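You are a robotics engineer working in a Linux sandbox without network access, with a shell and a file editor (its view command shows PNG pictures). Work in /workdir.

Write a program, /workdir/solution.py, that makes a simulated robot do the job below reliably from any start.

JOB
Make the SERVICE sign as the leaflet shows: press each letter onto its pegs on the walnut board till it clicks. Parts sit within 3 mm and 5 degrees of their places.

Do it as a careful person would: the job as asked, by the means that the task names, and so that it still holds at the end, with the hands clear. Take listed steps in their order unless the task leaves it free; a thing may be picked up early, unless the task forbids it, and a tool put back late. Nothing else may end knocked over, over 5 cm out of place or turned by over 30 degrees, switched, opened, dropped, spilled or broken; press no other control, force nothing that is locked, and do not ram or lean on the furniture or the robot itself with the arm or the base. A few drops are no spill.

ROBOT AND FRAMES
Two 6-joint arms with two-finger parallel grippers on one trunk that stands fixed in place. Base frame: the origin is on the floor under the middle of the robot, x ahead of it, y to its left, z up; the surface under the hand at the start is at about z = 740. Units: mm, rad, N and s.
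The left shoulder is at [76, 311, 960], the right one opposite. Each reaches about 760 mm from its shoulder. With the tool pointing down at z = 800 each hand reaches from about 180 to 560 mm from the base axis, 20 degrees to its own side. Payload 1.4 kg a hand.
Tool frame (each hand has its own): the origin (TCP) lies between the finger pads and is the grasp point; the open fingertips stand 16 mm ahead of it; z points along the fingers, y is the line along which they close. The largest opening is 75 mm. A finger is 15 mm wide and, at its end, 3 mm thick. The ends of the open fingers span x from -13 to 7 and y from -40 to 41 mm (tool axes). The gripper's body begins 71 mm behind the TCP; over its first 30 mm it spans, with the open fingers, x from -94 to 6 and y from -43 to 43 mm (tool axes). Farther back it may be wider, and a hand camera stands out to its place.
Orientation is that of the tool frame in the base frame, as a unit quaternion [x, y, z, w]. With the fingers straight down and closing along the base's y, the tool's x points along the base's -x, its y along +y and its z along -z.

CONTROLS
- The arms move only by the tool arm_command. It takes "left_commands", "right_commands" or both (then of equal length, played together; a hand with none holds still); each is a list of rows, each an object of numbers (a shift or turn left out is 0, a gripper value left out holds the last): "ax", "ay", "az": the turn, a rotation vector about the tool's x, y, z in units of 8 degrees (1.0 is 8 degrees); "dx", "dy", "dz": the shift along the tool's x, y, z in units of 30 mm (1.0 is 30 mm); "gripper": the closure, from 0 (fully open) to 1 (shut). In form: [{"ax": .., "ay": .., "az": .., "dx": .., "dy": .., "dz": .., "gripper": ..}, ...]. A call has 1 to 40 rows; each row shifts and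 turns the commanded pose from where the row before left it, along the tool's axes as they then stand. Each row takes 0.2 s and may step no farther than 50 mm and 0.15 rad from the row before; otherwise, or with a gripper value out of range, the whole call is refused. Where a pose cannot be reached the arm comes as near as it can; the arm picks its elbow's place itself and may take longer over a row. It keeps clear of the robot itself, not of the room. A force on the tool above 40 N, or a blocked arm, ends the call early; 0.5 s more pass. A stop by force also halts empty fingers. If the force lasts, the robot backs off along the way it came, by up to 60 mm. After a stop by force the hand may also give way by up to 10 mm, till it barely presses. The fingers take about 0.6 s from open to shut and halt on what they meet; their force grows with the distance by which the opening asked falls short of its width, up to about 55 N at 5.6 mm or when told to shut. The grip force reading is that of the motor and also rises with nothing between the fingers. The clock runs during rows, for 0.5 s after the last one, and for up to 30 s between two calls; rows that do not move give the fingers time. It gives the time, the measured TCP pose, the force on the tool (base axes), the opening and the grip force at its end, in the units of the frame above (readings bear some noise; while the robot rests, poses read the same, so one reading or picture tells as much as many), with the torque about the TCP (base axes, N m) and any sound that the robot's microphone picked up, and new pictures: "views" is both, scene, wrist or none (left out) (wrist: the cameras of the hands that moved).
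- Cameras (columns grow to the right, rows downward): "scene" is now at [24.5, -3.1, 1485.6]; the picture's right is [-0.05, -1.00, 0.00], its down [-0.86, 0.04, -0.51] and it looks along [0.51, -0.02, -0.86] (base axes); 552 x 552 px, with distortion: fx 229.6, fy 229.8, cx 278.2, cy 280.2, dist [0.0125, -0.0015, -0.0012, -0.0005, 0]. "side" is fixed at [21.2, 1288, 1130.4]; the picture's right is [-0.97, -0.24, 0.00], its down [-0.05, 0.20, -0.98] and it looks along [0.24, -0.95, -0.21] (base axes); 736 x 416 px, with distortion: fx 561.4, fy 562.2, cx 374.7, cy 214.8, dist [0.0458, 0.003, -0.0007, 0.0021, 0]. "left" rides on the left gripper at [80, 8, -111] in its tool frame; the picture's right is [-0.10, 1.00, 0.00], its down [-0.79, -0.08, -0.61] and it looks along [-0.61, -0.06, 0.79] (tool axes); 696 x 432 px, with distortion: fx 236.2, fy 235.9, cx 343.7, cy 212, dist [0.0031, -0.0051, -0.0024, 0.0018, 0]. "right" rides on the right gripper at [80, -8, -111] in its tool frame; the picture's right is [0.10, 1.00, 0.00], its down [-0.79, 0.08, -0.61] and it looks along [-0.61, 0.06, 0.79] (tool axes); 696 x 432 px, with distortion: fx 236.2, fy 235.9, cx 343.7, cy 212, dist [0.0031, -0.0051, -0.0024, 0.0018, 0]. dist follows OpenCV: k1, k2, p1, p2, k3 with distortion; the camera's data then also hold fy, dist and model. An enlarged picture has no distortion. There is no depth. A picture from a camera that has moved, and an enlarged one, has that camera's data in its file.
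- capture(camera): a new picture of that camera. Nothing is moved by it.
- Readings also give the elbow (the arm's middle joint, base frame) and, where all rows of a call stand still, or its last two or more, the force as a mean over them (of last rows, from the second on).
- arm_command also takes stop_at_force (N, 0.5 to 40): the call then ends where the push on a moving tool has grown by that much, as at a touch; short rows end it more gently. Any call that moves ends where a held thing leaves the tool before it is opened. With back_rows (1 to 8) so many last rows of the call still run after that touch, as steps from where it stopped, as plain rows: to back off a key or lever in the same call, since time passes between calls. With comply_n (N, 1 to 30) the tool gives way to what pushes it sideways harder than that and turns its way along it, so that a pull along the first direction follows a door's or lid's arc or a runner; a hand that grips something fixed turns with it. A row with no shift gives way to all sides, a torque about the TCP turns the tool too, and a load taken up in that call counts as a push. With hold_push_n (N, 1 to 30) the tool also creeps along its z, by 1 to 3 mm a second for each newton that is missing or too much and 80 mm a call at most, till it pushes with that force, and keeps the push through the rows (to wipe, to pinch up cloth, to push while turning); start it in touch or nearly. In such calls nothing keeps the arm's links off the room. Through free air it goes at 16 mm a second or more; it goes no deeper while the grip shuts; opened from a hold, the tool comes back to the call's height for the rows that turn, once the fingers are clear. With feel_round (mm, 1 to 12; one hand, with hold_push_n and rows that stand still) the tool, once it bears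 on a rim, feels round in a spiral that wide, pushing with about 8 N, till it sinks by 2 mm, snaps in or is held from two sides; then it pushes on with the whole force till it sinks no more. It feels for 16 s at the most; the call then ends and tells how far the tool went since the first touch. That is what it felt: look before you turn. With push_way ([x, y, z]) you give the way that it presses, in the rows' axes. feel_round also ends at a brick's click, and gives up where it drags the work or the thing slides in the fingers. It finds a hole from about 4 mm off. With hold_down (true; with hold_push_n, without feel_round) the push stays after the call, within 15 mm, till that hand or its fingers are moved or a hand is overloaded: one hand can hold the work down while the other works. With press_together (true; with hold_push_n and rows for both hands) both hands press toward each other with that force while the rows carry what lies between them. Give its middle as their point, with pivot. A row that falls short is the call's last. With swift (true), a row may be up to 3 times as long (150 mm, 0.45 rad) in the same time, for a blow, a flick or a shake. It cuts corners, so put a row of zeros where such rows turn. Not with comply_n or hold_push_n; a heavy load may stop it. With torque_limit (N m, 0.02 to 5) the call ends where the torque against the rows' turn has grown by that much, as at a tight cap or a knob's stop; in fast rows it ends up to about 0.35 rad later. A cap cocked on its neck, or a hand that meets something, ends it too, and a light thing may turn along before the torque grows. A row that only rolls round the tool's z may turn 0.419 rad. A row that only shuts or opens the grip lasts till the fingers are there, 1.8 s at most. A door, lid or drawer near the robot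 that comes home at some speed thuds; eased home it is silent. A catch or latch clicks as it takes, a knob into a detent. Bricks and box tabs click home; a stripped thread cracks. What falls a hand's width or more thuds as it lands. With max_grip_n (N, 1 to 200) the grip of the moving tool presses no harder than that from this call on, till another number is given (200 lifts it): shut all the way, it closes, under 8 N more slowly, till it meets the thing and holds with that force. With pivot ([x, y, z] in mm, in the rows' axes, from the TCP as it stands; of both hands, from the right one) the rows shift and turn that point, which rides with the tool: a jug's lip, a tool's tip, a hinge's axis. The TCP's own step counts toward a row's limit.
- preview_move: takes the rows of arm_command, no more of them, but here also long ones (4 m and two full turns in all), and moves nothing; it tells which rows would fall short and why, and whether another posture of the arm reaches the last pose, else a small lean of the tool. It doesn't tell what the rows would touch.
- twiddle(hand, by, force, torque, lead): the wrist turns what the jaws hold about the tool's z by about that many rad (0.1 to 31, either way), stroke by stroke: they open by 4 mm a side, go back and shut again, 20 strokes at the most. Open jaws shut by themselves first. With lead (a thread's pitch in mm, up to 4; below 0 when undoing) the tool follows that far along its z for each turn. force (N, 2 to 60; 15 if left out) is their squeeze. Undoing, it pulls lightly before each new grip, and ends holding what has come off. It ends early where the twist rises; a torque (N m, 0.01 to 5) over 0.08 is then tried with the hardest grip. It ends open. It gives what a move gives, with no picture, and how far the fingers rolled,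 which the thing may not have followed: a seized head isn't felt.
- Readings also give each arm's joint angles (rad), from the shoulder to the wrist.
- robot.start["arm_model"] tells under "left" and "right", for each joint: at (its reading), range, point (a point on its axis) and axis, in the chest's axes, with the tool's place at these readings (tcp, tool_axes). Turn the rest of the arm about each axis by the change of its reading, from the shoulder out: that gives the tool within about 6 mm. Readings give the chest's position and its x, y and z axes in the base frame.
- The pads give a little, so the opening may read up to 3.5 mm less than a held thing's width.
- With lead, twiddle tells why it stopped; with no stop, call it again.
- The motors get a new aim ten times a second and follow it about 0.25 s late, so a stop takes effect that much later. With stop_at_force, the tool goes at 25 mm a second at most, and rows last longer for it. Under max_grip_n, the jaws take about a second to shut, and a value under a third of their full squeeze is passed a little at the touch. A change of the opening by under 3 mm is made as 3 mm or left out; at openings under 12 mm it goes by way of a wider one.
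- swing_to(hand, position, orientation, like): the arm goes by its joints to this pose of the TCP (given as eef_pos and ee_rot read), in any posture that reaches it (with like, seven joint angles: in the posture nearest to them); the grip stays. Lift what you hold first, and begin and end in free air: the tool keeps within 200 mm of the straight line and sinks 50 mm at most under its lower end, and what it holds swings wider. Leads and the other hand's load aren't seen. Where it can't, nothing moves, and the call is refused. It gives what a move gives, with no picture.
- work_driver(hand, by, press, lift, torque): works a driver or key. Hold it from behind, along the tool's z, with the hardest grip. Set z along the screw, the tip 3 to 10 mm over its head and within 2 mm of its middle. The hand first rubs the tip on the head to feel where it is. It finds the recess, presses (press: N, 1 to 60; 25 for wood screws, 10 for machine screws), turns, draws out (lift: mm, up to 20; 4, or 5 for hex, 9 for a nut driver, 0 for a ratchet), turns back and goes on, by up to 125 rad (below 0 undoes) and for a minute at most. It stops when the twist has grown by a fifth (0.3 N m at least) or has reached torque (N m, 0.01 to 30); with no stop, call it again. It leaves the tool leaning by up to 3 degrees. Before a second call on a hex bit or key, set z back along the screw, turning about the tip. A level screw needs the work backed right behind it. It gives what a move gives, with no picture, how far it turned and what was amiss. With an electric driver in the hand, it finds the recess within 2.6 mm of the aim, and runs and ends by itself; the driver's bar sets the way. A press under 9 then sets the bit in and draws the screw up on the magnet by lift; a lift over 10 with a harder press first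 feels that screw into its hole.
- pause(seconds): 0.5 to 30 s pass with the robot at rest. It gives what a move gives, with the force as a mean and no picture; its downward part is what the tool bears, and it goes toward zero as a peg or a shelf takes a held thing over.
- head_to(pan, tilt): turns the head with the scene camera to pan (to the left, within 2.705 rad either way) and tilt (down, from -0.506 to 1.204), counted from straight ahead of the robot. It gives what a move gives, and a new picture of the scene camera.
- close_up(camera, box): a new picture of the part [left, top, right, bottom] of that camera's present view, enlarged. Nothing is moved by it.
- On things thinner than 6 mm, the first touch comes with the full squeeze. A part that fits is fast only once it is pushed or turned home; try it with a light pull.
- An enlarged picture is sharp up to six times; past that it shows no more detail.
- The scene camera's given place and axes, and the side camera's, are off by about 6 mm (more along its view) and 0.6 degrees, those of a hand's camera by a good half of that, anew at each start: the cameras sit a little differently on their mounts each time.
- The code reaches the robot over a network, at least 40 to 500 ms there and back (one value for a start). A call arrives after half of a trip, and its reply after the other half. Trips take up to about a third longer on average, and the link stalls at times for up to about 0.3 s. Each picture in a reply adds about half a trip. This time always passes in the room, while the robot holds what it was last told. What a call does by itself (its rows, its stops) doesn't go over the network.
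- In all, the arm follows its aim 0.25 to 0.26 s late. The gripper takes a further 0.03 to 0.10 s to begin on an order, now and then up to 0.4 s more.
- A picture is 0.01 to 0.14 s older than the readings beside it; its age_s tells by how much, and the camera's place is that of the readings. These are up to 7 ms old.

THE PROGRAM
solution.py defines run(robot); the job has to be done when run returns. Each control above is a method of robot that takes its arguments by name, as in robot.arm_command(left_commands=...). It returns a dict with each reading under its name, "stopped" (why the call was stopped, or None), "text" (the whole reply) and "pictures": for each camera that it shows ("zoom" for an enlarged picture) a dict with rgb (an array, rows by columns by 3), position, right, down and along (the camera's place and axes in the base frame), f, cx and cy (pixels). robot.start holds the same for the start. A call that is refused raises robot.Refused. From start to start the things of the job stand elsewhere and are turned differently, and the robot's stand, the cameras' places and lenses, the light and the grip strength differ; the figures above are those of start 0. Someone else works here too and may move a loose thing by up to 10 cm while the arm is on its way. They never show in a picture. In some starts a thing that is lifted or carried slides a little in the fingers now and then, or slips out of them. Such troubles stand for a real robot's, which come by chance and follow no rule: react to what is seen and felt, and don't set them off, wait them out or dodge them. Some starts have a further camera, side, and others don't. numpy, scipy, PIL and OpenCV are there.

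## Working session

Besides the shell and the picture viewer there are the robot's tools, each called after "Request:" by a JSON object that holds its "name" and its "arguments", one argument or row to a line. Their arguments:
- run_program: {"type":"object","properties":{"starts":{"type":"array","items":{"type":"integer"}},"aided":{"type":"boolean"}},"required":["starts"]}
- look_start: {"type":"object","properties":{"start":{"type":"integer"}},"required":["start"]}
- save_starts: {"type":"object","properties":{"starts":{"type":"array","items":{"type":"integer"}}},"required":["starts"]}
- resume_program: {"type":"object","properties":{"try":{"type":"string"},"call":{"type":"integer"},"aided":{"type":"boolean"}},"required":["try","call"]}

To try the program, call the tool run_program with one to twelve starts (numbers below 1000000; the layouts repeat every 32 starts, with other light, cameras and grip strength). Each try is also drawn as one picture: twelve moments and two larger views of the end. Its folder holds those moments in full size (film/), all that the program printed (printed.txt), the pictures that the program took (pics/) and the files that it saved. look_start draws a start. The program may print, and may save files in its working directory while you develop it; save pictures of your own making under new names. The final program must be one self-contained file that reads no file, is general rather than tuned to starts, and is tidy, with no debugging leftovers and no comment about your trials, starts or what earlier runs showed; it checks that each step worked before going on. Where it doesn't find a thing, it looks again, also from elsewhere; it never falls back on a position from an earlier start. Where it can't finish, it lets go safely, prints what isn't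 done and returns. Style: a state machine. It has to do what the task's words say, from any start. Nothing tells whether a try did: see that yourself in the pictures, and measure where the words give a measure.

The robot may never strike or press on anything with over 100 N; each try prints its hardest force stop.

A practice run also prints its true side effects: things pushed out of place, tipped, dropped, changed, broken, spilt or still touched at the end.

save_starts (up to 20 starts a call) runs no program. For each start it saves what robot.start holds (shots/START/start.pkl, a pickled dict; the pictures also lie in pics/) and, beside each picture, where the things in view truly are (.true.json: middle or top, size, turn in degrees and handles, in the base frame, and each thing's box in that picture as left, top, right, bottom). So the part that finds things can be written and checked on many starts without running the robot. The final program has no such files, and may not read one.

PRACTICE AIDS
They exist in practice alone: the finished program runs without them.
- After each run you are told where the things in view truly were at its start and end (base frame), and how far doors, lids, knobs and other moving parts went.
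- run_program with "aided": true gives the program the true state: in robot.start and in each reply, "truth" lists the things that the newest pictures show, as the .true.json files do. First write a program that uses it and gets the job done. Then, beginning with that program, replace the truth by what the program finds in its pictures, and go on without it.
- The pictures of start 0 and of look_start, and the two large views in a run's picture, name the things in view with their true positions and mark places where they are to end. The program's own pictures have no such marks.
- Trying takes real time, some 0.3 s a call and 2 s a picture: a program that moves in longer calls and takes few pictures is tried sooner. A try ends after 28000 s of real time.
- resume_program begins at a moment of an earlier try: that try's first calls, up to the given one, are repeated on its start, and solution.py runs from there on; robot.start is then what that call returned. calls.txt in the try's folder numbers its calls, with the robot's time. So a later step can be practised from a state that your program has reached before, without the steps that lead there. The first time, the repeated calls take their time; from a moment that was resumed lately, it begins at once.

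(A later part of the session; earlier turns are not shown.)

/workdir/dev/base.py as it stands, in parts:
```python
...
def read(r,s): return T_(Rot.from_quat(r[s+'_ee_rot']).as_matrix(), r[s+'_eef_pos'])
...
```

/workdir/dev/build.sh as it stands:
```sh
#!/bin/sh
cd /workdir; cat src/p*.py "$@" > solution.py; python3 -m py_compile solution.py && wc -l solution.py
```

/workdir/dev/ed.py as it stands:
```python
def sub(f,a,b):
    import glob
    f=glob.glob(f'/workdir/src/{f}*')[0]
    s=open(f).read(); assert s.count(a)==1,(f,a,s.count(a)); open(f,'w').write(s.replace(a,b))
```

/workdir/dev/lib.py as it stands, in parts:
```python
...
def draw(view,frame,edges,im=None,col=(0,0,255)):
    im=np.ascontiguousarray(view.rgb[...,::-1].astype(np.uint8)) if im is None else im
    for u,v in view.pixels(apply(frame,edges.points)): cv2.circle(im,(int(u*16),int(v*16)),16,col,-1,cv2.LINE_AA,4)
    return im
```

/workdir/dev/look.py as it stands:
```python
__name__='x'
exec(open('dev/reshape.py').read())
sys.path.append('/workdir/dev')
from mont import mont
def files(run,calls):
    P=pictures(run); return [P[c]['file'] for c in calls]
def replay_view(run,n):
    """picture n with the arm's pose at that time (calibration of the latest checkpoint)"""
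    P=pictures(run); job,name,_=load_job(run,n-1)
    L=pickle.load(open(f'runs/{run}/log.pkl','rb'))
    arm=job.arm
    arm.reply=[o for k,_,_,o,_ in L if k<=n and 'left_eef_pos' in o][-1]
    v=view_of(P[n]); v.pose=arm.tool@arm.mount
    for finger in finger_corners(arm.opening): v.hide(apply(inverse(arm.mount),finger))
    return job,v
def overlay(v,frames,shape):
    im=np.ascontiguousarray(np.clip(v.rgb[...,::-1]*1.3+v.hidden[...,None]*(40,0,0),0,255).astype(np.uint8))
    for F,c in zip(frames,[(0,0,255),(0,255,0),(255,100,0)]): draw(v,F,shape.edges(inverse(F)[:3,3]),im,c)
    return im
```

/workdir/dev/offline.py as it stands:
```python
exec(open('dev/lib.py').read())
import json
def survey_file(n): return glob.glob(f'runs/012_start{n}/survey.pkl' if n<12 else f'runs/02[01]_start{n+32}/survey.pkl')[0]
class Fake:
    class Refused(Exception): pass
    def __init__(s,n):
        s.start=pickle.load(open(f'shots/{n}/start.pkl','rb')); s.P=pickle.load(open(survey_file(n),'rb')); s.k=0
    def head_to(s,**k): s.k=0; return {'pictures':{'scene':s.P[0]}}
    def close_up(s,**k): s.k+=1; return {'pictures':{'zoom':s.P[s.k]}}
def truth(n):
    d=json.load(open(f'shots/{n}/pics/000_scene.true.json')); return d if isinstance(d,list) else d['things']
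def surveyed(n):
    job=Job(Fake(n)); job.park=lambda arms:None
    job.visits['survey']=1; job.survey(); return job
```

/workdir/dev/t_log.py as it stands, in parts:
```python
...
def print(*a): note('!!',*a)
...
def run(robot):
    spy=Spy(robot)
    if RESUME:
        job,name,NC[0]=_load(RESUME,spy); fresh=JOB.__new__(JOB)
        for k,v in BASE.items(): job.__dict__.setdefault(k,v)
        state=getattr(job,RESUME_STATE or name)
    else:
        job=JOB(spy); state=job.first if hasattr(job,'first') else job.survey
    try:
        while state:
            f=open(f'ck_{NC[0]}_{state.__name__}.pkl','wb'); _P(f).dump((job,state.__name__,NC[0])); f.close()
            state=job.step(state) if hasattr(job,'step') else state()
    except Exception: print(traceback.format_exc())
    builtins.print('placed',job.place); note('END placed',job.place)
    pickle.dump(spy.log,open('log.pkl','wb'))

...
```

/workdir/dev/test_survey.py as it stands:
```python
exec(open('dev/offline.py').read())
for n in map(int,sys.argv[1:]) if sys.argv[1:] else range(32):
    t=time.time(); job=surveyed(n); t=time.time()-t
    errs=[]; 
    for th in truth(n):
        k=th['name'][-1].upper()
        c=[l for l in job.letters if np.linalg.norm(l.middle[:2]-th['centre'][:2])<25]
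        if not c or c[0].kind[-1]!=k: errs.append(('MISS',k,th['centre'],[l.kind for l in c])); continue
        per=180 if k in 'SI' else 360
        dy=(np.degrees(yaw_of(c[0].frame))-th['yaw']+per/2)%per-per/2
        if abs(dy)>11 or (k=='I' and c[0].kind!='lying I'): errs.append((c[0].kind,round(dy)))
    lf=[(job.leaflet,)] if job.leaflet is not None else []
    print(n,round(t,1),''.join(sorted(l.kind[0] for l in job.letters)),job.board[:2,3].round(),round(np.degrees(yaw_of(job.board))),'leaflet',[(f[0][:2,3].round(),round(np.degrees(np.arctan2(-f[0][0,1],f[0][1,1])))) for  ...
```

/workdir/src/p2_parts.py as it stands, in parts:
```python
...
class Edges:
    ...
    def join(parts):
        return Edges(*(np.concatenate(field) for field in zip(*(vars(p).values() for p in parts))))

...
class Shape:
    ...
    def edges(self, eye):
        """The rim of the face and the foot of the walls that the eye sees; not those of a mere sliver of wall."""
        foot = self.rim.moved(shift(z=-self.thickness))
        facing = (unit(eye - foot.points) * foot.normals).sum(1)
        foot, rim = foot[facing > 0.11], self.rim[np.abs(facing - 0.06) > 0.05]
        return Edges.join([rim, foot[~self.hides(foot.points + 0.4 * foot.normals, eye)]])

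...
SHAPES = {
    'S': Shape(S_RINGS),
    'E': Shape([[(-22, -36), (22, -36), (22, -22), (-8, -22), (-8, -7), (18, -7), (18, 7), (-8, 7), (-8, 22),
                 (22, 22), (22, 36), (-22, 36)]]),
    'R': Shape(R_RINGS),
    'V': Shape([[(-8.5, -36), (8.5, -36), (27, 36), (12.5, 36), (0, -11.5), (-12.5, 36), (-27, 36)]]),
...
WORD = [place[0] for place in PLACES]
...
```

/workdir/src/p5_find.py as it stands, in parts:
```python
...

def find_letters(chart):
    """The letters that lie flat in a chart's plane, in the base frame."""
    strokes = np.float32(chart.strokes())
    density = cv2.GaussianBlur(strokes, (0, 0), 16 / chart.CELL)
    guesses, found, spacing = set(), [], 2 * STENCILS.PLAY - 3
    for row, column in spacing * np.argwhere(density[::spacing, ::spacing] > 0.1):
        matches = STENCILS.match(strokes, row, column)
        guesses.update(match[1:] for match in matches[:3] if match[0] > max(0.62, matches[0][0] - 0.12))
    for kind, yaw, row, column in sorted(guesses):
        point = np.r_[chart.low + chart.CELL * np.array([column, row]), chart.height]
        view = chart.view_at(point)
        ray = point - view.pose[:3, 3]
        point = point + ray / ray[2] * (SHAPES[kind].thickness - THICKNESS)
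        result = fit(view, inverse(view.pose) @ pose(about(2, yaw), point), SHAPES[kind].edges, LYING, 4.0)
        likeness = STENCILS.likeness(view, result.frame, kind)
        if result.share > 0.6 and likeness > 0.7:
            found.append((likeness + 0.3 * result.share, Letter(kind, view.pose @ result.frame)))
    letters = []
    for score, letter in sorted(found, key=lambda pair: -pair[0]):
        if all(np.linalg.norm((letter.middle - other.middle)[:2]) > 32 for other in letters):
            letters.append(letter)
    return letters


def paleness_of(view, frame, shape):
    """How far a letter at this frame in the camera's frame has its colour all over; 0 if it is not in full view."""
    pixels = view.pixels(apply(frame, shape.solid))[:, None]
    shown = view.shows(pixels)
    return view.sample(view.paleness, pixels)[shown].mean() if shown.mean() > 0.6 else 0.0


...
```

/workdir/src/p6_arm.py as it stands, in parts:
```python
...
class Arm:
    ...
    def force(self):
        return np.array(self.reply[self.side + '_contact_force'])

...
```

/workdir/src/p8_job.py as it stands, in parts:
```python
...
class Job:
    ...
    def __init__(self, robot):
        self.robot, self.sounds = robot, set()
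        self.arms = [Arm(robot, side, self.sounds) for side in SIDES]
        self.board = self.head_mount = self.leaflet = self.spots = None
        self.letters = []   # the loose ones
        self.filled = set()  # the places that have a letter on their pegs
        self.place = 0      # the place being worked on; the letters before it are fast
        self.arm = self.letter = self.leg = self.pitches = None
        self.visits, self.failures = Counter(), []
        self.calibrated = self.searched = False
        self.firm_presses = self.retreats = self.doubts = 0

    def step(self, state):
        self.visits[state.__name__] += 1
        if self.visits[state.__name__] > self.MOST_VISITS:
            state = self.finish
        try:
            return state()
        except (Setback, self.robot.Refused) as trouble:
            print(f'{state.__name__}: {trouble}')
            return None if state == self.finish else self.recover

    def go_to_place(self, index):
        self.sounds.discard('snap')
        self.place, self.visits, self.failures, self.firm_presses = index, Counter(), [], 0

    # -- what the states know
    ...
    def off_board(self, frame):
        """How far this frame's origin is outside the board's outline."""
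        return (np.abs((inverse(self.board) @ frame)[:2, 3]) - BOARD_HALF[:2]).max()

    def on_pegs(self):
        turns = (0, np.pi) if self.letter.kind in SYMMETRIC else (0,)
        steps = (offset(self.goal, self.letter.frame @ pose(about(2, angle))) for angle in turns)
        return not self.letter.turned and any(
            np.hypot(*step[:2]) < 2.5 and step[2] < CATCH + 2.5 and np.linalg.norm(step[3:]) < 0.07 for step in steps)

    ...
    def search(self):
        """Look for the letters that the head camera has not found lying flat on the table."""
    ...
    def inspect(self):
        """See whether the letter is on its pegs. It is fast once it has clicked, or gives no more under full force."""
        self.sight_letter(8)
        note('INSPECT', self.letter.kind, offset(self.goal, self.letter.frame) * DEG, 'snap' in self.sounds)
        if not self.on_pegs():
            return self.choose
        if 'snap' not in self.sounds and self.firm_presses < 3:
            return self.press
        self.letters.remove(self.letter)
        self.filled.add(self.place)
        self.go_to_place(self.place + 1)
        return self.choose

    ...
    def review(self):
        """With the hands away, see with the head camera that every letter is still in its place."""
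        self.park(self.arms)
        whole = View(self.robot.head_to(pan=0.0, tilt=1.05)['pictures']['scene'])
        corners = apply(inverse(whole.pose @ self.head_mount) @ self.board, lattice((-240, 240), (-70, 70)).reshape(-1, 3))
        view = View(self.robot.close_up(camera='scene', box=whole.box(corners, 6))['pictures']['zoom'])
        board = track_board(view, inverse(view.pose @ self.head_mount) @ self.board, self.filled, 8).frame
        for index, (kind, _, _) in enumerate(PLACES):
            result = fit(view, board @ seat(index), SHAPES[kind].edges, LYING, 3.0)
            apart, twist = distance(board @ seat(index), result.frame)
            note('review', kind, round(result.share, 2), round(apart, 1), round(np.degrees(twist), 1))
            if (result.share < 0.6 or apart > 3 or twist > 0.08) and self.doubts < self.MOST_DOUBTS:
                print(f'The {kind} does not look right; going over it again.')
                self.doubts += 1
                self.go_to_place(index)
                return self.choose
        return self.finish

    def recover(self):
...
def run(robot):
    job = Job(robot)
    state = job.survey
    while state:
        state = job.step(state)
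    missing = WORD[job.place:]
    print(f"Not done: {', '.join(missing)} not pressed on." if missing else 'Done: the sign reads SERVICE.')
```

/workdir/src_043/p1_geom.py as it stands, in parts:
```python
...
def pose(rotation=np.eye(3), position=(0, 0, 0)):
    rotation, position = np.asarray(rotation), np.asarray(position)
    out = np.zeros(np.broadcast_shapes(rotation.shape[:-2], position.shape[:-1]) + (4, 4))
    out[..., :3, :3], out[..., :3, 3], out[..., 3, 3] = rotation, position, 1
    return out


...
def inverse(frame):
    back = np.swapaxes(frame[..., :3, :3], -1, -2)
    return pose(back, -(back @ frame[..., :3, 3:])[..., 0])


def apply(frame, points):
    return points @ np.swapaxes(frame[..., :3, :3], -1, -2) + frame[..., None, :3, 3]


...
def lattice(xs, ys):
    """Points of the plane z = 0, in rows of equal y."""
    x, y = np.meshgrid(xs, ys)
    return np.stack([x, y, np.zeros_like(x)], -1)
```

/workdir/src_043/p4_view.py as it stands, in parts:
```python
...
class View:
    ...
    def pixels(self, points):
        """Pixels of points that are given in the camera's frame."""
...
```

```bash
cd /workdir; python3 - <<'EOF'
import sys; sys.path.append('dev')
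from ed import sub
sub('p8','''        self.filled = set()  # the places that have a letter on their pegs
        self.place = 0      # the place being worked on; the letters before it are fast
''','''        self.filled = set()  # the places that have a letter on their pegs
        self.fast = set()  # those of them whose letter has clicked and still looks right
        self.place = 0  # the place being worked on
''')
sub('p8','''        self.letters = []   # the loose ones
''','''        self.letters = []  # the loose ones
''')
sub('p8','''        self.visits[state.__name__] += 1
        if self.visits[state.__name__] > self.MOST_VISITS:
            state = self.finish
        try:
            return state()
        except (Setback, self.robot.Refused) as trouble:
            print(f'{state.__name__}: {trouble}')
            return None if state == self.finish else self.recover
''','''        """Run one state; returns the next, or None at the end."""
        if self.visits[state.__name__] >= self.MOST_VISITS:
            state = self.finish
        self.visits[state.__name__] += 1
        try:
            return state()
        except (Setback, self.robot.Refused, ValueError) as trouble:
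            print(f'{state.__name__}: {trouble}')
            if state != self.finish:
                return self.recover
            return self.finish if self.visits['finish'] < 3 else None
''')
sub('p8','''        if not self.on_pegs():
            return self.choose
        if 'snap' not in self.sounds and self.firm_presses < 3:
            return self.press
''','''        if not self.on_pegs():
            self.fast.discard(self.place)
            return self.choose
        if 'snap' in self.sounds:
            self.fast.add(self.place)
        elif self.firm_presses < 3:
            return self.press
''')
sub('p8','''        """See whether the letter is on its pegs. It is fast once it has clicked, or gives no more under full force."""''',
'''        """See whether the letter is on its pegs. It is pressed till it clicks, or gives no more under full force."""''')
sub('p8','''        corners = apply(inverse(whole.pose @ self.head_mount) @ self.board, lattice((-240, 240), (-70, 70)).reshape(-1, 3))
        view''','''        corners = lattice((-240, 240), (-70, 70)).reshape(-1, 3)
        corners = apply(inverse(whole.pose @ self.head_mount) @ self.board, corners)
        view''')
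sub('p8','''            if (result.share < 0.6 or apart > 3 or twist > 0.08) and self.doubts < self.MOST_DOUBTS:
                print(f'The {kind} does not look right; going over it again.')
                self.doubts += 1
                self.go_to_place(index)
                return self.choose
        return self.finish
''','''            if result.share < 0.6 or apart > 3 or twist > 0.08:
                print(f'The {kind} does not look right.')
                if self.doubts < self.MOST_DOUBTS:
                    self.doubts += 1
                    self.go_to_place(index)
                    return self.choose
                self.fast.discard(index)
        return self.finish
''')
sub('p8','''    missing = WORD[job.place:]
    print(f"Not done: {', '.join(missing)} not pressed on." if missing else 'Done: the sign reads SERVICE.')
''','''    loose = [f'{name} (place {index + 1})' for index, name in enumerate(WORD) if index not in job.fast]
    print(f"Not done: {', '.join(loose)} not clicked home." if loose else 'Done: the sign reads SERVICE.')
''')
sub('p8','''        self.place, self.visits, self.failures, self.firm_presses = index, Counter(), [], 0
''','''        self.place, self.visits, self.failures, self.firm_presses = index, Counter(), [], 0
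''')
EOF
grep -n "def revisit" -A10 src/p8_job.py; sed -i "s/builtins.print('placed',job.place)/builtins.print('placed',job.place,'fast',len(job.fast))/" dev/t_log.py; dev/build.sh dev/t_log.py; python3 dev/test_survey.py 2>&1 | tail -40
```

```text
531:    def revisit(self):
532-        """Bring a hand over a letter that was put on its pegs earlier, to inspect and press it anew."""
533-        arm = min(self.arms, key=lambda arm: np.linalg.norm(arm.kin.base - self.goal[:3, 3]))
534-        self.letter = Letter(WORD[self.place], self.goal)
535-        self.letters.append(self.letter)
536-        self.filled.remove(self.place)
537-        self.bring(arm, raised(press_pose(arm, self.room(), self.goal, self.letter.kind)[0], 35))
538-        return self.inspect
539-
540-    def inspect(self):
541-        """See whether the letter is on its pegs. It is pressed till it clicks, or gives no more under full force."""
2168 solution.py
0 2.1 CEEFLRSVl [438. -73.] -90 leaflet [(array([772.,  22.]), -9)] 317 []
1 1.9 CEEFLRSVl [ 439. -167.] -89 leaflet [(array([ 782., -169.]), 8)] 267 []
2 2.0 CEEFLRSVl [438. -20.] -90 leaflet [(array([774., -86.]), 3)] 321 []
3 1.9 CEEFLRSVl [492.  27.] -90 leaflet [(array([776., -72.]), -3)] 298 []
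4 1.9 CEEFLRSVl [ 492. -124.] -90 leaflet [(array([840., -52.]), 2)] 276 []
5 2.0 CEEFLRSVl [ 490. -118.] -90 leaflet [(array([ 832., -127.]), -5)] 277 []
6 2.1 CEEFLRSVl [439. -12.] -90 leaflet [(array([797.,  31.]), -6)] 340 []
7 2.1 CEEFLRSVl [438.  26.] -89 leaflet [(array([782., -57.]), -2)] 319 []
8 2.0 CEEFLRSVl [ 450. -130.] -90 leaflet [(array([ 788., -122.]), 1)] 258 []
9 2.0 CEEFLRSVl [441. -71.] -90 leaflet [(array([791.,  -2.]), -8)] 297 []
10 2.0 CEEFLRSVl [442.  29.] -90 leaflet [(array([796., 116.]), 5)] 319 []
11 2.0 CEEFLRSVl [ 440. -125.] -90 leaflet [(array([ 780., -112.]), 6)] 271 []
12 2.0 CEEFLRSVl [ 447. -120.] -90 leaflet [(array([ 781., -130.]), 9)] 260 []
13 2.0 CEEFLRSVl [ 441. -119.] -90 leaflet [(array([ 795., -136.]), 9)] 286 []
14 2.0 CEEFLRSVl [488. -74.] -90 leaflet [(array([ 830., -176.]), -10)] 310 []
15 2.1 CEEFLRSVl [ 440. -117.] -89 leaflet [(array([ 769., -186.]), -2)] 271 []
16 2.1 CEEFLRSVl [436.  34.] -90 leaflet [(array([783.,  54.]), 9)] 333 []
17 2.1 CEEFLRSVl [438. -74.] -90 leaflet [(array([ 793., -108.]), -17)] 299 []
18 2.1 CEEFLRSVl [441. -19.] -90 leaflet [(array([795.,  -5.]), -5)] 315 []
19 2.2 CEEFLRSVl [440.  29.] -90 leaflet [(array([775., -21.]), -15)] 314 []
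20 2.1 CEEFLRSVl [ 446. -125.] -90 leaflet [(array([ 779., -158.]), 9)] 258 []
21 2.0 CEEFLRSVl [493.  23.] -90 leaflet [(array([847., -41.]), 17)] 316 []
22 2.1 CEEFLRSVl [436. -71.] -90 leaflet [(array([ 782., -172.]), 1)] 319 []
23 2.0 CEEFLRSVl [493. -16.] -90 leaflet [(array([848.,  36.]), 0)] 333 []
24 2.1 CEEFLRSVl [490.  77.] -90 leaflet [(array([753.,  -8.]), 16)] 289 []
25 2.2 CEEFLRSVl [440. -69.] -90 leaflet [(array([ 750., -152.]), -4)] 290 [('MISS', 'T', [752.0, -156.0, 873.0], [])]
26 2.1 CEEFLRSV [439.  35.] -90 leaflet [(array([790.,  93.]), -8)] 315 [('MISS', 'I', [500.0, 325.0, 747.0], [])]
27 2.1 CEEFLRSVl [532. -71.] -91 leaflet [(array([861.,  17.]), 14)] 281 []
28 2.4 CEEFLRSVl [488. -23.] -90 leaflet [(array([853.,   2.]), 14)] 315 []
29 2.2 CEEFLRSVl [ 493. -120.] -90 leaflet [(array([ 829., -234.]), 7)] 277 []
30 2.3 CEEFLRSVl [487. -22.] -90 leaflet [(array([840.,   7.]), -3)] 322 []
31 2.7 CEEFLRSVl [488. -68.] -89 leaflet [(array([ 779., -140.]), 7)] 296 []
```

```bash
cd /workdir; cat dev/test_survey.py; mv src src_new; cp -r src_043 src; python3 dev/test_survey.py 2>&1 | grep MISS; rm -r src; mv src_new src
```

```text
exec(open('dev/offline.py').read())
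for n in map(int,sys.argv[1:]) if sys.argv[1:] else range(32):
    t=time.time(); job=surveyed(n); t=time.time()-t
    errs=[]; 
    for th in truth(n):
        k=th['name'][-1].upper()
        c=[l for l in job.letters if np.linalg.norm(l.middle[:2]-th['centre'][:2])<25]
        if not c or c[0].kind[-1]!=k: errs.append(('MISS',k,th['centre'],[l.kind for l in c])); continue
        per=180 if k in 'SI' else 360
        dy=(np.degrees(yaw_of(c[0].frame))-th['yaw']+per/2)%per-per/2
        if abs(dy)>11 or (k=='I' and c[0].kind!='lying I'): errs.append((c[0].kind,round(dy)))
    lf=[(job.leaflet,)] if job.leaflet is not None else []
    print(n,round(t,1),''.join(sorted(l.kind[0] for l in job.letters)),job.board[:2,3].round(),round(np.degrees(yaw_of(job.board))),'leaflet',[(f[0][:2,3].round(),round(np.degrees(np.arctan2(-f[0][0,1],f[0][1,1])))) for f in lf],len(job.spots),errs)
25 2.0 CEEFLRSVl [440. -69.] -90 leaflet [(array([ 750., -152.]), -4)] 290 [('MISS', 'T', [752.0, -156.0, 873.0], [])]
```

```bash
cd /workdir; cat dev/offline.py; cat > /tmp/a.py <<'EOF'
exec(open('dev/offline.py').read())
src=open('src/p5_find.py').read()
i=src.index('def find_letters'); j=src.index('def paleness_of')
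exec(src[i:j].replace("        if result.share > 0.6 and","        if np.linalg.norm(point[:2]-(500,325))<30: print(kind,np.degrees(yaw).round(),point,result.share,likeness); KEEP.append((view,result.frame,kind))\n        if result.share > 0.6 and"))
KEEP=[]
job=surveyed(26)
v,F,k=KEEP[0]
im=np.ascontiguousarray(v.rgb[...,::-1].astype(np.uint8)); c=v.pixels(F[:3,3]).astype(int)
a=im.copy(); draw(v,F,SHAPES[k].edges(inverse(F)[:3,3]),a)
cv2.imwrite('/tmp/v.png',cv2.resize(np.hstack([x[max(c[1]-60,0):c[1]+60,max(c[0]-60,0):c[0]+60] for x in (im,a)]),None,fx=5,fy=5))
EOF
python3 /tmp/a.py
```

```text
exec(open('dev/lib.py').read())
import json
def survey_file(n): return glob.glob(f'runs/012_start{n}/survey.pkl' if n<12 else f'runs/02[01]_start{n+32}/survey.pkl')[0]
class Fake:
    class Refused(Exception): pass
    def __init__(s,n):
        s.start=pickle.load(open(f'shots/{n}/start.pkl','rb')); s.P=pickle.load(open(survey_file(n),'rb')); s.k=0
    def head_to(s,**k): s.k=0; return {'pictures':{'scene':s.P[0]}}
    def close_up(s,**k): s.k+=1; return {'pictures':{'zoom':s.P[s.k]}}
def truth(n):
    d=json.load(open(f'shots/{n}/pics/000_scene.true.json')); return d if isinstance(d,list) else d['things']
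def surveyed(n):
    job=Job(Fake(n)); job.park=lambda arms:None
    job.visits['survey']=1; job.survey(); return job
I 138.0 [500.  320.  758.4] 0.24242424242424243 0.7226120889978029
I 138.0 [504.  326.  758.4] 0.3939393939393939 0.8315988474727473
lying I 138.0 [502.89 321.95 754.  ] 0.4380952380952381 0.8333366888315291
lying I 138.0 [506.92 327.99 754.  ] 0.49523809523809526 0.9799119383844768
```

View /tmp/v.png

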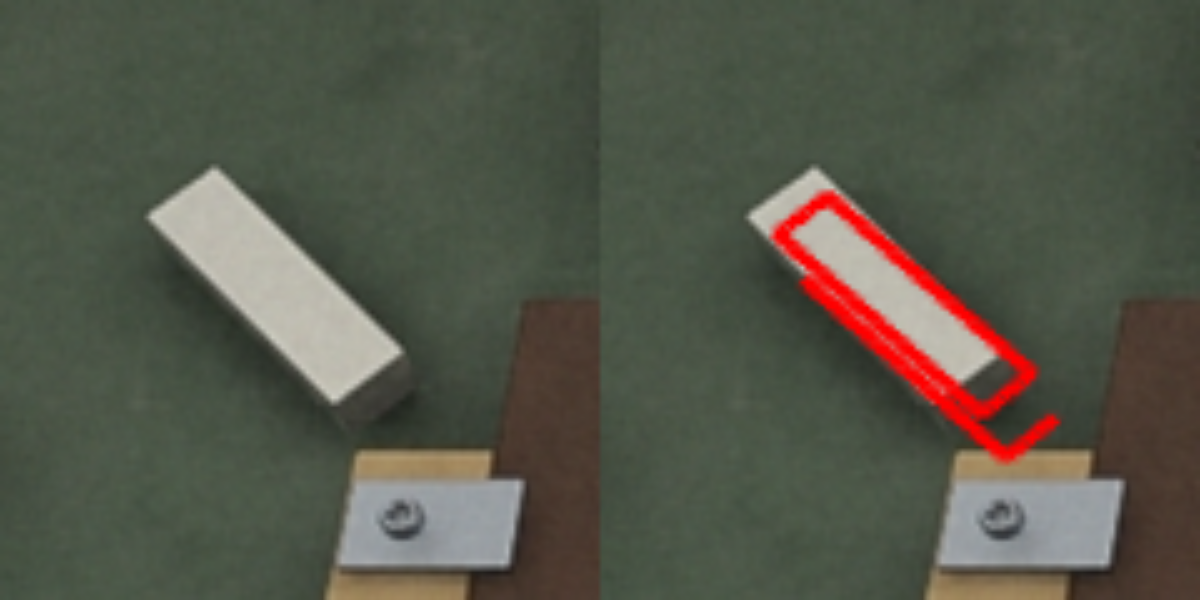

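```bash
cd /workdir; cat > dev/test_scores.py <<'EOF'
exec(open('dev/offline.py').read())
src=open('src/p5_find.py').read()
i=src.index('def find_letters'); j=src.index('def paleness_of')
exec(src[i:j].replace("        if result.share >","        KEEP.append((kind,view.pose@result.frame,result.share,likeness))\n        if result.share >"))
T=[];Fa=[]
for n in range(32):
    KEEP=[]; job=surveyed(n); things=[t for t in truth(n) if t['name'].startswith('letter')]
    for th in things:
        k=th['name'][-1].upper(); k='lying I' if k=='I' else k
        c=[(s+l,s,l) for kind,F,s,l in KEEP if kind==k and np.linalg.norm(F[:2,3]-th['centre'][:2])<25]
        T.append((*max(c,default=(0,0,0)),n,k))
    for kind,F,s,l in KEEP:
        if all(np.linalg.norm(F[:2,3]-th['centre'][:2])>40 for th in things) and job.off_board(F)>5: Fa.append((s+l,s,l,n,kind,F[:2,3].round()))
for x in sorted(T)[:14]: print('true',np.round(x[1:3],2),x[3:])
for x in sorted(Fa,key=lambda x:-x[0])[:14]: print('false',np.round(x[1:3],2),x[3:])
EOF
python3 dev/test_scores.py
```

```text
true [0.5  0.98] (26, 'lying I')
true [0.67 0.97] (18, 'lying I')
true [0.69 0.98] (7, 'lying I')
true [0.79 0.92] (0, 'lying I')
true [0.73 0.98] (6, 'lying I')
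true [0.84 0.89] (26, 'E')
true [0.84 0.94] (31, 'E')
true [0.87 0.91] (24, 'lying I')
true [0.87 0.92] (3, 'E')
true [0.87 0.92] (2, 'E')
true [0.88 0.92] (3, 'E')
true [0.87 0.93] (17, 'E')
true [0.84 0.98] (3, 'lying I')
true [0.89 0.92] (10, 'E')
false [0.99 0.96] (6, 'L', array([572., 188.]))
false [0.99 0.96] (6, 'L', array([572., 188.]))
false [0.98 0.97] (31, 'L', array([619., 133.]))
false [0.98 0.97] (30, 'L', array([619., 178.]))
false [0.98 0.97] (25, 'L', array([572., 132.]))
false [0.97 0.97] (16, 'L', array([569., 234.]))
false [0.97 0.97] (16, 'L', array([569., 234.]))
false [0.98 0.96] (22, 'L', array([568., 130.]))
false [0.98 0.96] (22, 'L', array([568., 130.]))
false [0.98 0.96] (27, 'L', array([668., 127.]))
false [0.98 0.96] (27, 'L', array([668., 127.]))
false [0.98 0.96] (21, 'L', array([626., 223.]))
false [0.97 0.97] (29, 'L', array([627.,  80.]))
false [0.97 0.96] (13, 'L', array([574.,  82.]))
```

```bash
cd /workdir; sed -i 's/and job.off_board(F)>5: Fa/and job.off_board(F)>5 and not any(s2+l2>1.75 and np.linalg.norm(F2[:2,3]-F[:2,3])<40 for _,F2,s2,l2 in KEEP): Fa/' dev/test_scores.py; python3 dev/test_scores.py | grep false
```

```text
false [0.   0.78] (7, 'I', array([ 168., -638.]))
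false [0.49 0.14] (21, 'I', array([219., 727.]))
false [0.25 0.26] (28, 'lying I', array([133., 707.]))
false [0.25 0.25] (21, 'lying I', array([224., 730.]))
false [0.27 0.23] (28, 'I', array([132., 705.]))
false [0.27 0.23] (28, 'I', array([133., 705.]))
false [0.31 0.14] (30, 'lying I', array([126., 714.]))
false [0.1  0.31] (28, 'F', array([137., 703.]))
false [0.23 0.14] (28, 'L', array([132., 691.]))
false [0.1  0.14] (30, 'R', array([127., 609.]))
false [0.07 0.15] (11, 'R', array([127., 608.]))
false [ 0.19 -0.04] (14, 'lying I', array([125., 695.]))
false [ 0.17 -0.03] (14, 'I', array([125., 693.]))
false [ 0.02 -0.11] (11, 'I', array([130., 693.]))
```

```bash
cd /workdir; python3 - <<'EOF'
import sys; sys.path.append('dev')
from ed import sub
sub('p5',"        if result.share > 0.6 and likeness > 0.7:","        if result.share > (0.4 if likeness > 0.93 else 0.6) and likeness > 0.7:")
EOF
python3 dev/test_survey.py 7 18 26 6 0; dev/build.sh dev/t_log.py
```

```text
7 2.3 CEEFLRSVl [438.  26.] -89 leaflet [(array([782., -57.]), -2)] 319 []
18 2.4 CEEFLRSVl [441. -19.] -90 leaflet [(array([795.,  -5.]), -5)] 315 []
26 2.3 CEEFLRSVl [439.  35.] -90 leaflet [(array([790.,  93.]), -8)] 328 []
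6 2.1 CEEFLRSVl [439. -12.] -90 leaflet [(array([797.,  31.]), -6)] 340 []
0 2.1 CEEFLRSVl [438. -73.] -90 leaflet [(array([772.,  22.]), -9)] 317 []
2168 solution.py
```

Request:
{"name": "run_program", "arguments": {
  "starts": [131,132,133,134,135,136,137,138,139,140,146,154]
}}

```text
start 131: the program ran to its end; ended at 662 s after 487 calls; force stops 0; side effects: none; picture: runs/044_start131/film.png
truly, at the start (base frame, mm): letter s middle [401.0, 381.0, 749.0], turned 34.0 degrees; letter e middle [547.0, 359.0, 749.0], turned -88.0 degrees; letter r middle [577.0, -278.0, 749.0], turned -80.0 degrees; letter v middle [602.0, -438.0, 749.0], turned -3.0 degrees; letter i middle [576.0, 58.0, 747.0], turned 41.0 degrees; letter c middle [312.0, 106.0, 749.0], turned 30.0 degrees; letter e middle [612.0, -196.0, 749.0], turned 98.0 degrees; letter f middle [462.0, -292.0, 749.0], turned -96.0 degrees; letter l middle [615.0, 230.0, 749.0], turned -95.0 degrees
truly, at the end (base frame, mm): letter s middle [482.0, 207.0, 772.0], turned 90.0 degrees; letter e middle [482.0, 144.0, 772.0], turned -90.0 degrees; letter r middle [482.0, 81.0, 772.0], turned -90.0 degrees; letter v middle [482.0, 12.0, 772.0], turned -90.0 degrees; letter i middle [482.0, -39.0, 772.0], turned -90.0 degrees; letter c middle [482.0, -87.0, 772.0], turned -90.0 degrees; letter e middle [482.0, -149.0, 772.0], turned -90.0 degrees
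placed 7 fast 7

start 132: the program ran to its end; ended at 860 s after 522 calls; force stops 0; side effects: none; picture: runs/044_start132/film.png
truly, at the start (base frame, mm): letter s middle [671.0, -67.0, 749.0], turned -16.0 degrees; letter e middle [318.0, -86.0, 749.0], turned 175.0 degrees; letter r middle [652.0, -175.0, 749.0], turned -29.0 degrees; letter v middle [287.0, -505.0, 749.0], turned -55.0 degrees; letter i middle [619.0, 379.0, 747.0], turned -125.0 degrees; letter c middle [495.0, 300.0, 749.0], turned -111.0 degrees; letter e middle [357.0, -337.0, 749.0], turned 144.0 degrees; letter f middle [462.0, -442.0, 749.0], turned -96.0 degrees
truly, at the end (base frame, mm): letter s middle [482.0, 57.0, 772.0], turned 90.0 degrees; letter e middle [482.0, -6.0, 772.0], turned -90.0 degrees; letter r middle [482.0, -69.0, 772.0], turned -89.0 degrees; letter v middle [482.0, -138.0, 772.0], turned -89.0 degrees; letter i middle [482.0, -189.0, 772.0], turned 90.0 degrees; letter c middle [482.0, -237.0, 772.0], turned -91.0 degrees; letter e middle [482.0, -299.0, 772.0], turned -90.0 degrees; letter f middle [462.0, -442.0, 749.0], turned -96.0 degrees
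placed 7 fast 7

start 133: the program ran to its end; ended at 729 s after 495 calls; force stops 0; side effects: none; picture: runs/044_start133/film.png
truly, at the start (base frame, mm): letter s middle [327.0, 294.0, 749.0], turned 171.0 degrees; letter e middle [334.0, 142.0, 749.0], turned 2.0 degrees; letter r middle [650.0, -101.0, 749.0], turned 118.0 degrees; letter v middle [358.0, -544.0, 749.0], turned -67.0 degrees; letter i middle [549.0, 196.0, 747.0], turned 73.0 degrees; letter c middle [558.0, 309.0, 749.0], turned -25.0 degrees; letter e middle [606.0, -277.0, 749.0], turned -162.0 degrees; letter f middle [462.0, -442.0, 749.0], turned -96.0 degrees
truly, at the end (base frame, mm): letter s middle [482.0, 57.0, 772.0], turned -90.0 degrees; letter e middle [482.0, -6.0, 772.0], turned -90.0 degrees; letter r middle [482.0, -69.0, 772.0], turned -90.0 degrees; letter v middle [482.0, -138.0, 772.0], turned -90.0 degrees; letter i middle [482.0, -189.0, 772.0], turned 90.0 degrees; letter c middle [482.0, -237.0, 772.0], turned -91.0 degrees; letter e middle [482.0, -299.0, 772.0], turned -90.0 degrees; letter f middle [462.0, -442.0, 749.0], turned -96.0 degrees
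placed 7 fast 7

start 134: the program ran to its end; ended at 690 s after 457 calls; force stops 0; side effects: none; picture: runs/044_start134/film.png
truly, at the start (base frame, mm): letter s middle [569.0, 280.0, 749.0], turned 44.0 degrees; letter e middle [542.0, 62.0, 749.0], turned 27.0 degrees; letter r middle [582.0, -209.0, 749.0], turned -100.0 degrees; letter v middle [254.0, -7.0, 749.0], turned -18.0 degrees; letter i middle [289.0, 248.0, 747.0], turned 150.0 degrees; letter c middle [542.0, 405.0, 749.0], turned 41.0 degrees; letter e middle [454.0, -452.0, 749.0], turned -27.0 degrees; letter f middle [412.0, -342.0, 749.0], turned -96.0 degrees; letter l middle [565.0, 180.0, 749.0], turned -95.0 degrees
truly, at the end (base frame, mm): letter s middle [432.0, 157.0, 772.0], turned 90.0 degrees; letter e middle [432.0, -199.0, 772.0], turned -90.0 degrees; letter r middle [432.0, 31.0, 772.0], turned -90.0 degrees; letter v middle [432.0, -38.0, 772.0], turned -90.0 degrees; letter i middle [432.0, -89.0, 772.0], turned -90.0 degrees; letter c middle [432.0, -137.0, 772.0], turned -89.0 degrees; letter e middle [432.0, 94.0, 772.0], turned -90.0 degrees; letter f middle [412.0, -342.0, 749.0], turned -96.0 degrees
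placed 7 fast 7

start 135: the program ran to its end; ended at 777 s after 486 calls; force stops 0; side effects: none; picture: runs/044_start135/film.png
truly, at the start (base frame, mm): letter s middle [386.0, 380.0, 749.0], turned 152.0 degrees; letter e middle [583.0, 135.0, 749.0], turned 102.0 degrees; letter r middle [561.0, -198.0, 749.0], turned 27.0 degrees; letter v middle [307.0, -464.0, 749.0], turned -77.0 degrees; letter i middle [647.0, 291.0, 747.0], turned -86.0 degrees; letter c middle [301.0, 495.0, 749.0], turned 93.0 degrees; letter e middle [644.0, -331.0, 749.0], turned -3.0 degrees; letter f middle [412.0, -292.0, 749.0], turned -96.0 degrees; letter l middle [565.0, 230.0, 749.0], turned -95.0 degrees
truly, at the end (base frame, mm): letter s middle [432.0, 207.0, 772.0], turned 90.0 degrees; letter e middle [432.0, 144.0, 772.0], turned -90.0 degrees; letter r middle [432.0, 81.0, 772.0], turned -90.0 degrees; letter v middle [432.0, 12.0, 772.0], turned -90.0 degrees; letter i middle [432.0, -39.0, 772.0], turned 90.0 degrees; letter c middle [432.0, -86.0, 772.0], turned -91.0 degrees; letter e middle [432.0, -149.0, 772.0], turned -90.0 degrees
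placed 7 fast 7

start 136: the program ran to its end; ended at 841 s after 524 calls; force stops 0; side effects: none; picture: runs/044_start136/film.png
truly, at the start (base frame, mm): letter s middle [553.0, 176.0, 749.0], turned 26.0 degrees; letter e middle [256.0, 104.0, 749.0], turned 68.0 degrees; letter r middle [607.0, -335.0, 749.0], turned -155.0 degrees; letter v middle [316.0, -527.0, 749.0], turned -177.0 degrees; letter i middle [284.0, -29.0, 747.0], turned 149.0 degrees; letter c middle [374.0, 317.0, 749.0], turned 157.0 degrees; letter e middle [535.0, -531.0, 749.0], turned -102.0 degrees; letter f middle [412.0, -442.0, 749.0], turned -96.0 degrees; letter l middle [565.0, 80.0, 749.0], turned -95.0 degrees
truly, at the end (base frame, mm): letter s middle [432.0, 57.0, 772.0], turned 90.0 degrees; letter e middle [432.0, -299.0, 772.0], turned -90.0 degrees; letter r middle [432.0, -69.0, 772.0], turned -90.0 degrees; letter v middle [432.0, -138.0, 772.0], turned -91.0 degrees; letter i middle [432.0, -189.0, 772.0], turned -90.0 degrees; letter c middle [432.0, -237.0, 772.0], turned -90.0 degrees; letter e middle [432.0, -6.0, 772.0], turned -90.0 degrees; letter f middle [412.0, -442.0, 749.0], turned -96.0 degrees
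placed 7 fast 7

start 137: the program ran to its end; ended at 888 s after 612 calls; force stops 0; side effects: none; picture: runs/044_start137/film.png
truly, at the start (base frame, mm): letter s middle [308.0, 207.0, 749.0], turned -164.0 degrees; letter e middle [490.0, 352.0, 749.0], turned -168.0 degrees; letter r middle [280.0, -235.0, 749.0], turned -103.0 degrees; letter v middle [517.0, -503.0, 749.0], turned -99.0 degrees; letter i middle [432.0, 254.0, 747.0], turned -15.0 degrees; letter c middle [334.0, 430.0, 749.0], turned 82.0 degrees; letter e middle [577.0, -309.0, 749.0], turned -158.0 degrees; letter l middle [565.0, 130.0, 749.0], turned -95.0 degrees; letter f middle [412.0, -392.0, 749.0], turned -96.0 degrees
truly, at the end (base frame, mm): letter s middle [432.0, 107.0, 772.0], turned -90.0 degrees; letter e middle [432.0, 44.0, 772.0], turned -90.0 degrees; letter r middle [432.0, -19.0, 772.0], turned -90.0 degrees; letter v middle [432.0, -88.0, 772.0], turned -90.0 degrees; letter i middle [432.0, -139.0, 772.0], turned -90.0 degrees; letter c middle [432.0, -187.0, 772.0], turned -90.0 degrees; letter e middle [432.0, -249.0, 772.0], turned -90.0 degrees; letter f middle [412.0, -392.0, 749.0], turned -96.0 degrees
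placed 7 fast 7

start 138: the program ran to its end; ended at 916 s after 523 calls; force stops 0; side effects: none; picture: runs/044_start138/film.png
truly, at the start (base frame, mm): letter s middle [601.0, -7.0, 749.0], turned 25.0 degrees; letter e middle [530.0, 449.0, 749.0], turned 168.0 degrees; letter r middle [322.0, -115.0, 749.0], turned -39.0 degrees; letter v middle [616.0, -274.0, 749.0], turned -173.0 degrees; letter i middle [310.0, 193.0, 747.0], turned -64.0 degrees; letter c middle [443.0, 354.0, 749.0], turned -111.0 degrees; letter e middle [597.0, -122.0, 749.0], turned -28.0 degrees; letter f middle [412.0, -292.0, 749.0], turned -96.0 degrees; letter l middle [565.0, 230.0, 749.0], turned -95.0 degrees
truly, at the end (base frame, mm): letter s middle [432.0, 207.0, 772.0], turned 91.0 degrees; letter e middle [432.0, 144.0, 772.0], turned -90.0 degrees; letter r middle [432.0, 81.0, 772.0], turned -90.0 degrees; letter v middle [432.0, 12.0, 772.0], turned -90.0 degrees; letter i middle [432.0, -39.0, 772.0], turned 90.0 degrees; letter c middle [432.0, -87.0, 772.0], turned -90.0 degrees; letter e middle [432.0, -149.0, 772.0], turned -90.0 degrees
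placed 7 fast 7

start 139: the program ran to its end; ended at 957 s after 535 calls; force stops 0; side effects: none; picture: runs/044_start139/film.png
truly, at the start (base frame, mm): letter s middle [495.0, 241.0, 749.0], turned -132.0 degrees; letter e middle [594.0, -91.0, 749.0], turned -167.0 degrees; letter r middle [584.0, -258.0, 749.0], turned 47.0 degrees; letter v middle [374.0, -534.0, 749.0], turned 49.0 degrees; letter i middle [383.0, 390.0, 747.0], turned -63.0 degrees; letter c middle [302.0, 70.0, 749.0], turned -7.0 degrees; letter e middle [666.0, -416.0, 749.0], turned 108.0 degrees; letter f middle [412.0, -442.0, 749.0], turned -96.0 degrees; letter l middle [565.0, 80.0, 749.0], turned -95.0 degrees
truly, at the end (base frame, mm): letter s middle [432.0, 57.0, 772.0], turned -90.0 degrees; letter e middle [432.0, -299.0, 772.0], turned -91.0 degrees; letter r middle [432.0, -69.0, 772.0], turned -90.0 degrees; letter v middle [432.0, -138.0, 772.0], turned -91.0 degrees; letter i middle [432.0, -189.0, 772.0], turned 90.0 degrees; letter c middle [432.0, -237.0, 772.0], turned -90.0 degrees; letter e middle [432.0, -6.0, 772.0], turned -90.0 degrees; letter f middle [412.0, -442.0, 749.0], turned -96.0 degrees
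placed 7 fast 7

start 140: the program ran to its end; ended at 949 s after 538 calls; force stops 0; side effects: none; picture: runs/044_start140/film.png
truly, at the start (base frame, mm): letter s middle [530.0, 183.0, 749.0], turned 107.0 degrees; letter e middle [328.0, 191.0, 749.0], turned 20.0 degrees; letter r middle [559.0, -100.0, 749.0], turned -96.0 degrees; letter v middle [555.0, -595.0, 749.0], turned -90.0 degrees; letter i middle [341.0, 30.0, 747.0], turned 0.0 degrees; letter c middle [230.0, 207.0, 749.0], turned 100.0 degrees; letter e middle [557.0, -191.0, 749.0], turned 98.0 degrees; letter f middle [412.0, -442.0, 749.0], turned -96.0 degrees; letter l middle [565.0, 80.0, 749.0], turned -95.0 degrees
truly, at the end (base frame, mm): letter s middle [432.0, 57.0, 772.0], turned 90.0 degrees; letter e middle [432.0, -6.0, 772.0], turned -90.0 degrees; letter r middle [432.0, -69.0, 772.0], turned -90.0 degrees; letter v middle [432.0, -138.0, 772.0], turned -90.0 degrees; letter i middle [432.0, -189.0, 772.0], turned 90.0 degrees; letter c middle [432.0, -236.0, 772.0], turned -90.0 degrees; letter e middle [432.0, -299.0, 772.0], turned -90.0 degrees; letter f middle [412.0, -442.0, 749.0], turned -96.0 degrees
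placed 7 fast 7

start 146: the program ran to its end; ended at 651 s after 424 calls; force stops 0; side effects: none; picture: runs/044_start146/film.png
truly, at the start (base frame, mm): letter s middle [556.0, 353.0, 749.0], turned 168.0 degrees; letter e middle [468.0, 320.0, 749.0], turned 169.0 degrees; letter r middle [252.0, -253.0, 749.0], turned -70.0 degrees; letter v middle [547.0, -343.0, 749.0], turned -30.0 degrees; letter i middle [250.0, 118.0, 747.0], turned -96.0 degrees; letter c middle [349.0, 390.0, 749.0], turned 66.0 degrees; letter e middle [317.0, -434.0, 749.0], turned -155.0 degrees; letter f middle [412.0, -342.0, 749.0], turned -96.0 degrees; letter l middle [565.0, 180.0, 749.0], turned -95.0 degrees
truly, at the end (base frame, mm): letter s middle [432.0, 157.0, 772.0], turned 90.0 degrees; letter e middle [432.0, 94.0, 772.0], turned -90.0 degrees; letter r middle [432.0, 31.0, 772.0], turned -90.0 degrees; letter v middle [432.0, -38.0, 772.0], turned -90.0 degrees; letter i middle [432.0, -89.0, 772.0], turned 90.0 degrees; letter c middle [432.0, -137.0, 772.0], turned -90.0 degrees; letter e middle [432.0, -199.0, 772.0], turned -90.0 degrees; letter f middle [412.0, -342.0, 749.0], turned -96.0 degrees
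placed 7 fast 7

start 154: the program ran to its end; ended at 729 s after 518 calls; force stops 0; side effects: none; picture: runs/044_start154/film.png
truly, at the start (base frame, mm): letter s middle [464.0, 428.0, 749.0], turned 147.0 degrees; letter e middle [210.0, 184.0, 749.0], turned -158.0 degrees; letter r middle [588.0, -76.0, 749.0], turned -103.0 degrees; letter v middle [226.0, 1.0, 749.0], turned -116.0 degrees; letter i middle [500.0, 325.0, 747.0], turned 127.0 degrees; letter c middle [295.0, 436.0, 749.0], turned 35.0 degrees; letter e middle [313.0, -395.0, 749.0], turned 99.0 degrees; letter f middle [412.0, -292.0, 749.0], turned -96.0 degrees; letter l middle [565.0, 230.0, 749.0], turned -95.0 degrees
truly, at the end (base frame, mm): letter s middle [432.0, 207.0, 772.0], turned 90.0 degrees; letter e middle [432.0, -149.0, 772.0], turned -90.0 degrees; letter r middle [432.0, 81.0, 772.0], turned -90.0 degrees; letter v middle [432.0, 12.0, 772.0], turned -90.0 degrees; letter i middle [432.0, -39.0, 772.0], turned -90.0 degrees; letter c middle [432.0, -86.0, 772.0], turned -90.0 degrees; letter e middle [432.0, 144.0, 772.0], turned -90.0 degrees
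placed 7 fast 7
```

```bash
cd /workdir; python3 dev/summ.py 044; python3 dev/test_tips.py 044; grep -h "INSPECT" runs/044*/notes.txt | python3 -c "
import sys,re,numpy as np
D={}
for l in sys.stdin:
    m=re.search(r'INSPECT (.*) \[(.*)\] (\w+)',l); D.setdefault((m.group(3),m.group(1)),[]).append(list(map(float,m.group(2).split())))
np.set_printoptions(precision=2,suppress=True,linewidth=200)
for k,x in sorted(D.items()): x=np.array(x); print(k,len(x),'med',np.median(x,0),'max',np.abs(x).max(0))
"; cp -r src src_044
```

```text
044_start131 Sl p El p Rr> Rl p Vr> Vr p il> ir Ir p Cr p Er> Er p END7 487c 662s
044_start132 SrR> Sl x Sl p El p Rr> Rr p Vr p il> il Il> Ir p Cl> Cr p Er p END7 522c 859s
044_start133 Sl p Er p Rr> Rr p Vr p il> il Il> Ir p Cl> Cr p Er> Er p END7 495c 729s
044_start134 Sl p Er p Rr p Vr p il> il Il p Cl> Cr p El> Er p END7 457c 690s
044_start135 Sl <26 approach: S is not where it was> Sl p El> El p Rr p Vr p il> il Il p Cl> Cr p Er> Er p END7 486c 777s
044_start136 Sl p Er <78 approach: E is not where it was> Er p Rr> Rr p Vr p il> il Il> Ir p Cl> Cr p Er> Er p END7 524c 841s
044_start137 Sl p El p Rr p Vr p il> il Il> Ir p Cl> Cr p Er <433 grasp: right arm: SLIP> Er Er> Er tip x ErP tip Er> Er p END7 612c 888s
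044_start138 Sl> Sl p El p Rl p Vr> <208 set_down: V does not get down to table> <211 set_down: right arm: SLIP> Vr <234 grasp: right arm: SLIP> <235 recover: right arm: stopped in row 1 (right hand): LEFT; commanded pos> Vr p il> il Il p Cl p Er> Er p END7 523c 915s
044_start139 Sl p Er> El p Rr> Rr p Vr> Vr p il Il> Ir p Cr p Er> Er p END7 535c 956s
044_start140 Sl p El> El p Rr p Vr> Vr p il> il Il> Ir p Cl> Cr p Er> Er p END7 538c 948s
044_start146 Sl p El p Rr> Rl p Vr p il Ir p Cl> Cr p Er p END7 424c 651s
044_start154 Sl p Er> El p Rr> Rl p Vr> Vl p il> il Il p Cl p El> El> Er p END7 518c 728s
after let go
   S 12 [16.7 17.1 18.3 19.8 23.2]
   E 24 [14.7 17.5 18.6 20.4 23.1]
   R 12 [14.1 14.9 17.3 18.7 23.9]
   V 12 [17.2 17.7 20.5 21.3 25.4]
   I 12 [18.5 18.6 18.9 20.3 23.1]
   C 12 [15.  16.6 19.7 20.8 24.3]
after press lift
   S 12 [18.4 18.6 20.  20.4 21.3]
   E 24 [16.9 18.8 19.7 20.1 21.8]
   R 12 [17.6 17.8 18.4 19.2 22.5]
   V 12 [17.  17.2 18.4 20.  21.7]
   I 12 [18.2 18.6 19.7 19.9 23.6]
   C 12 [18.7 18.7 19.  19.8 22.1]
back at view
   S 12 [18.2 18.5 19.6 20.4 23.8]
   E 24 [16.4 17.1 19.2 20.7 25. ]
   R 12 [13.9 14.3 16.9 20.7 25. ]
   V 12 [17.2 17.3 17.7 21.1 25.5]
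   I 12 [15.2 16.4 19.4 20.4 24.3]
   C 12 [13.9 15.  20.7 21.8 26.5]
Counter({('E', 0): 24, ('S', 0): 12, ('R', 0): 12, ('I', 0): 12, ('C', 31): 10, ('V', 23): 8, ('V', 24): 2, ('V', 26): 2, ('C', 30): 2})
('False', 'C') 12 med [ 0.11 -0.18  1.5   0.01  0.   -0.07] max [0.28 0.4  1.77 0.28 0.15 1.58]
('False', 'E') 24 med [-0.01  0.06  1.12 -0.03 -0.05  0.07] max [0.55 0.88 1.96 0.27 0.22 0.71]
('False', 'I') 12 med [ 0.15 -0.19  1.38 -0.06  0.09 -0.12] max [0.49 0.69 2.09 0.55 0.89 0.21]
('False', 'R') 12 med [-0.3  -0.04  1.07  0.01  0.24 -0.01] max [0.43 0.41 1.32 0.1  0.54 0.85]
('False', 'S') 12 med [ 0.25 -0.42  1.62 -0.06  0.07  0.07] max [0.51 1.   2.12 0.16 0.26 1.12]
('False', 'V') 12 med [ 0.04  0.01  0.95  0.01  0.11 -0.14] max [0.47 0.8  1.54 1.22 0.69 0.46]
('True', 'C') 12 med [-0.09 -0.28  0.22  0.02 -0.03 -0.04] max [0.23 0.54 0.58 0.17 0.13 1.42]
('True', 'E') 24 med [ 0.04  0.05 -0.14 -0.   -0.07  0.04] max [0.27 0.4  0.67 0.28 0.25 0.57]
('True', 'I') 12 med [-0.01 -0.11  0.17 -0.04 -0.14  0.1 ] max [0.08 0.57 0.73 0.48 1.1  0.31]
('True', 'R') 12 med [-0.04  0.04 -0.14 -0.01  0.23 -0.08] max [0.25 0.2  0.34 0.1  0.56 0.62]
('True', 'S') 12 med [ 0.11 -0.47  0.34 -0.01  0.09  0.05] max [0.28 0.88 0.93 0.24 0.25 0.77]
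('True', 'V') 12 med [ 0.12  0.1  -0.17 -0.01  0.17 -0.16] max [0.28 0.43 0.94 0.44 0.7  0.54]
```

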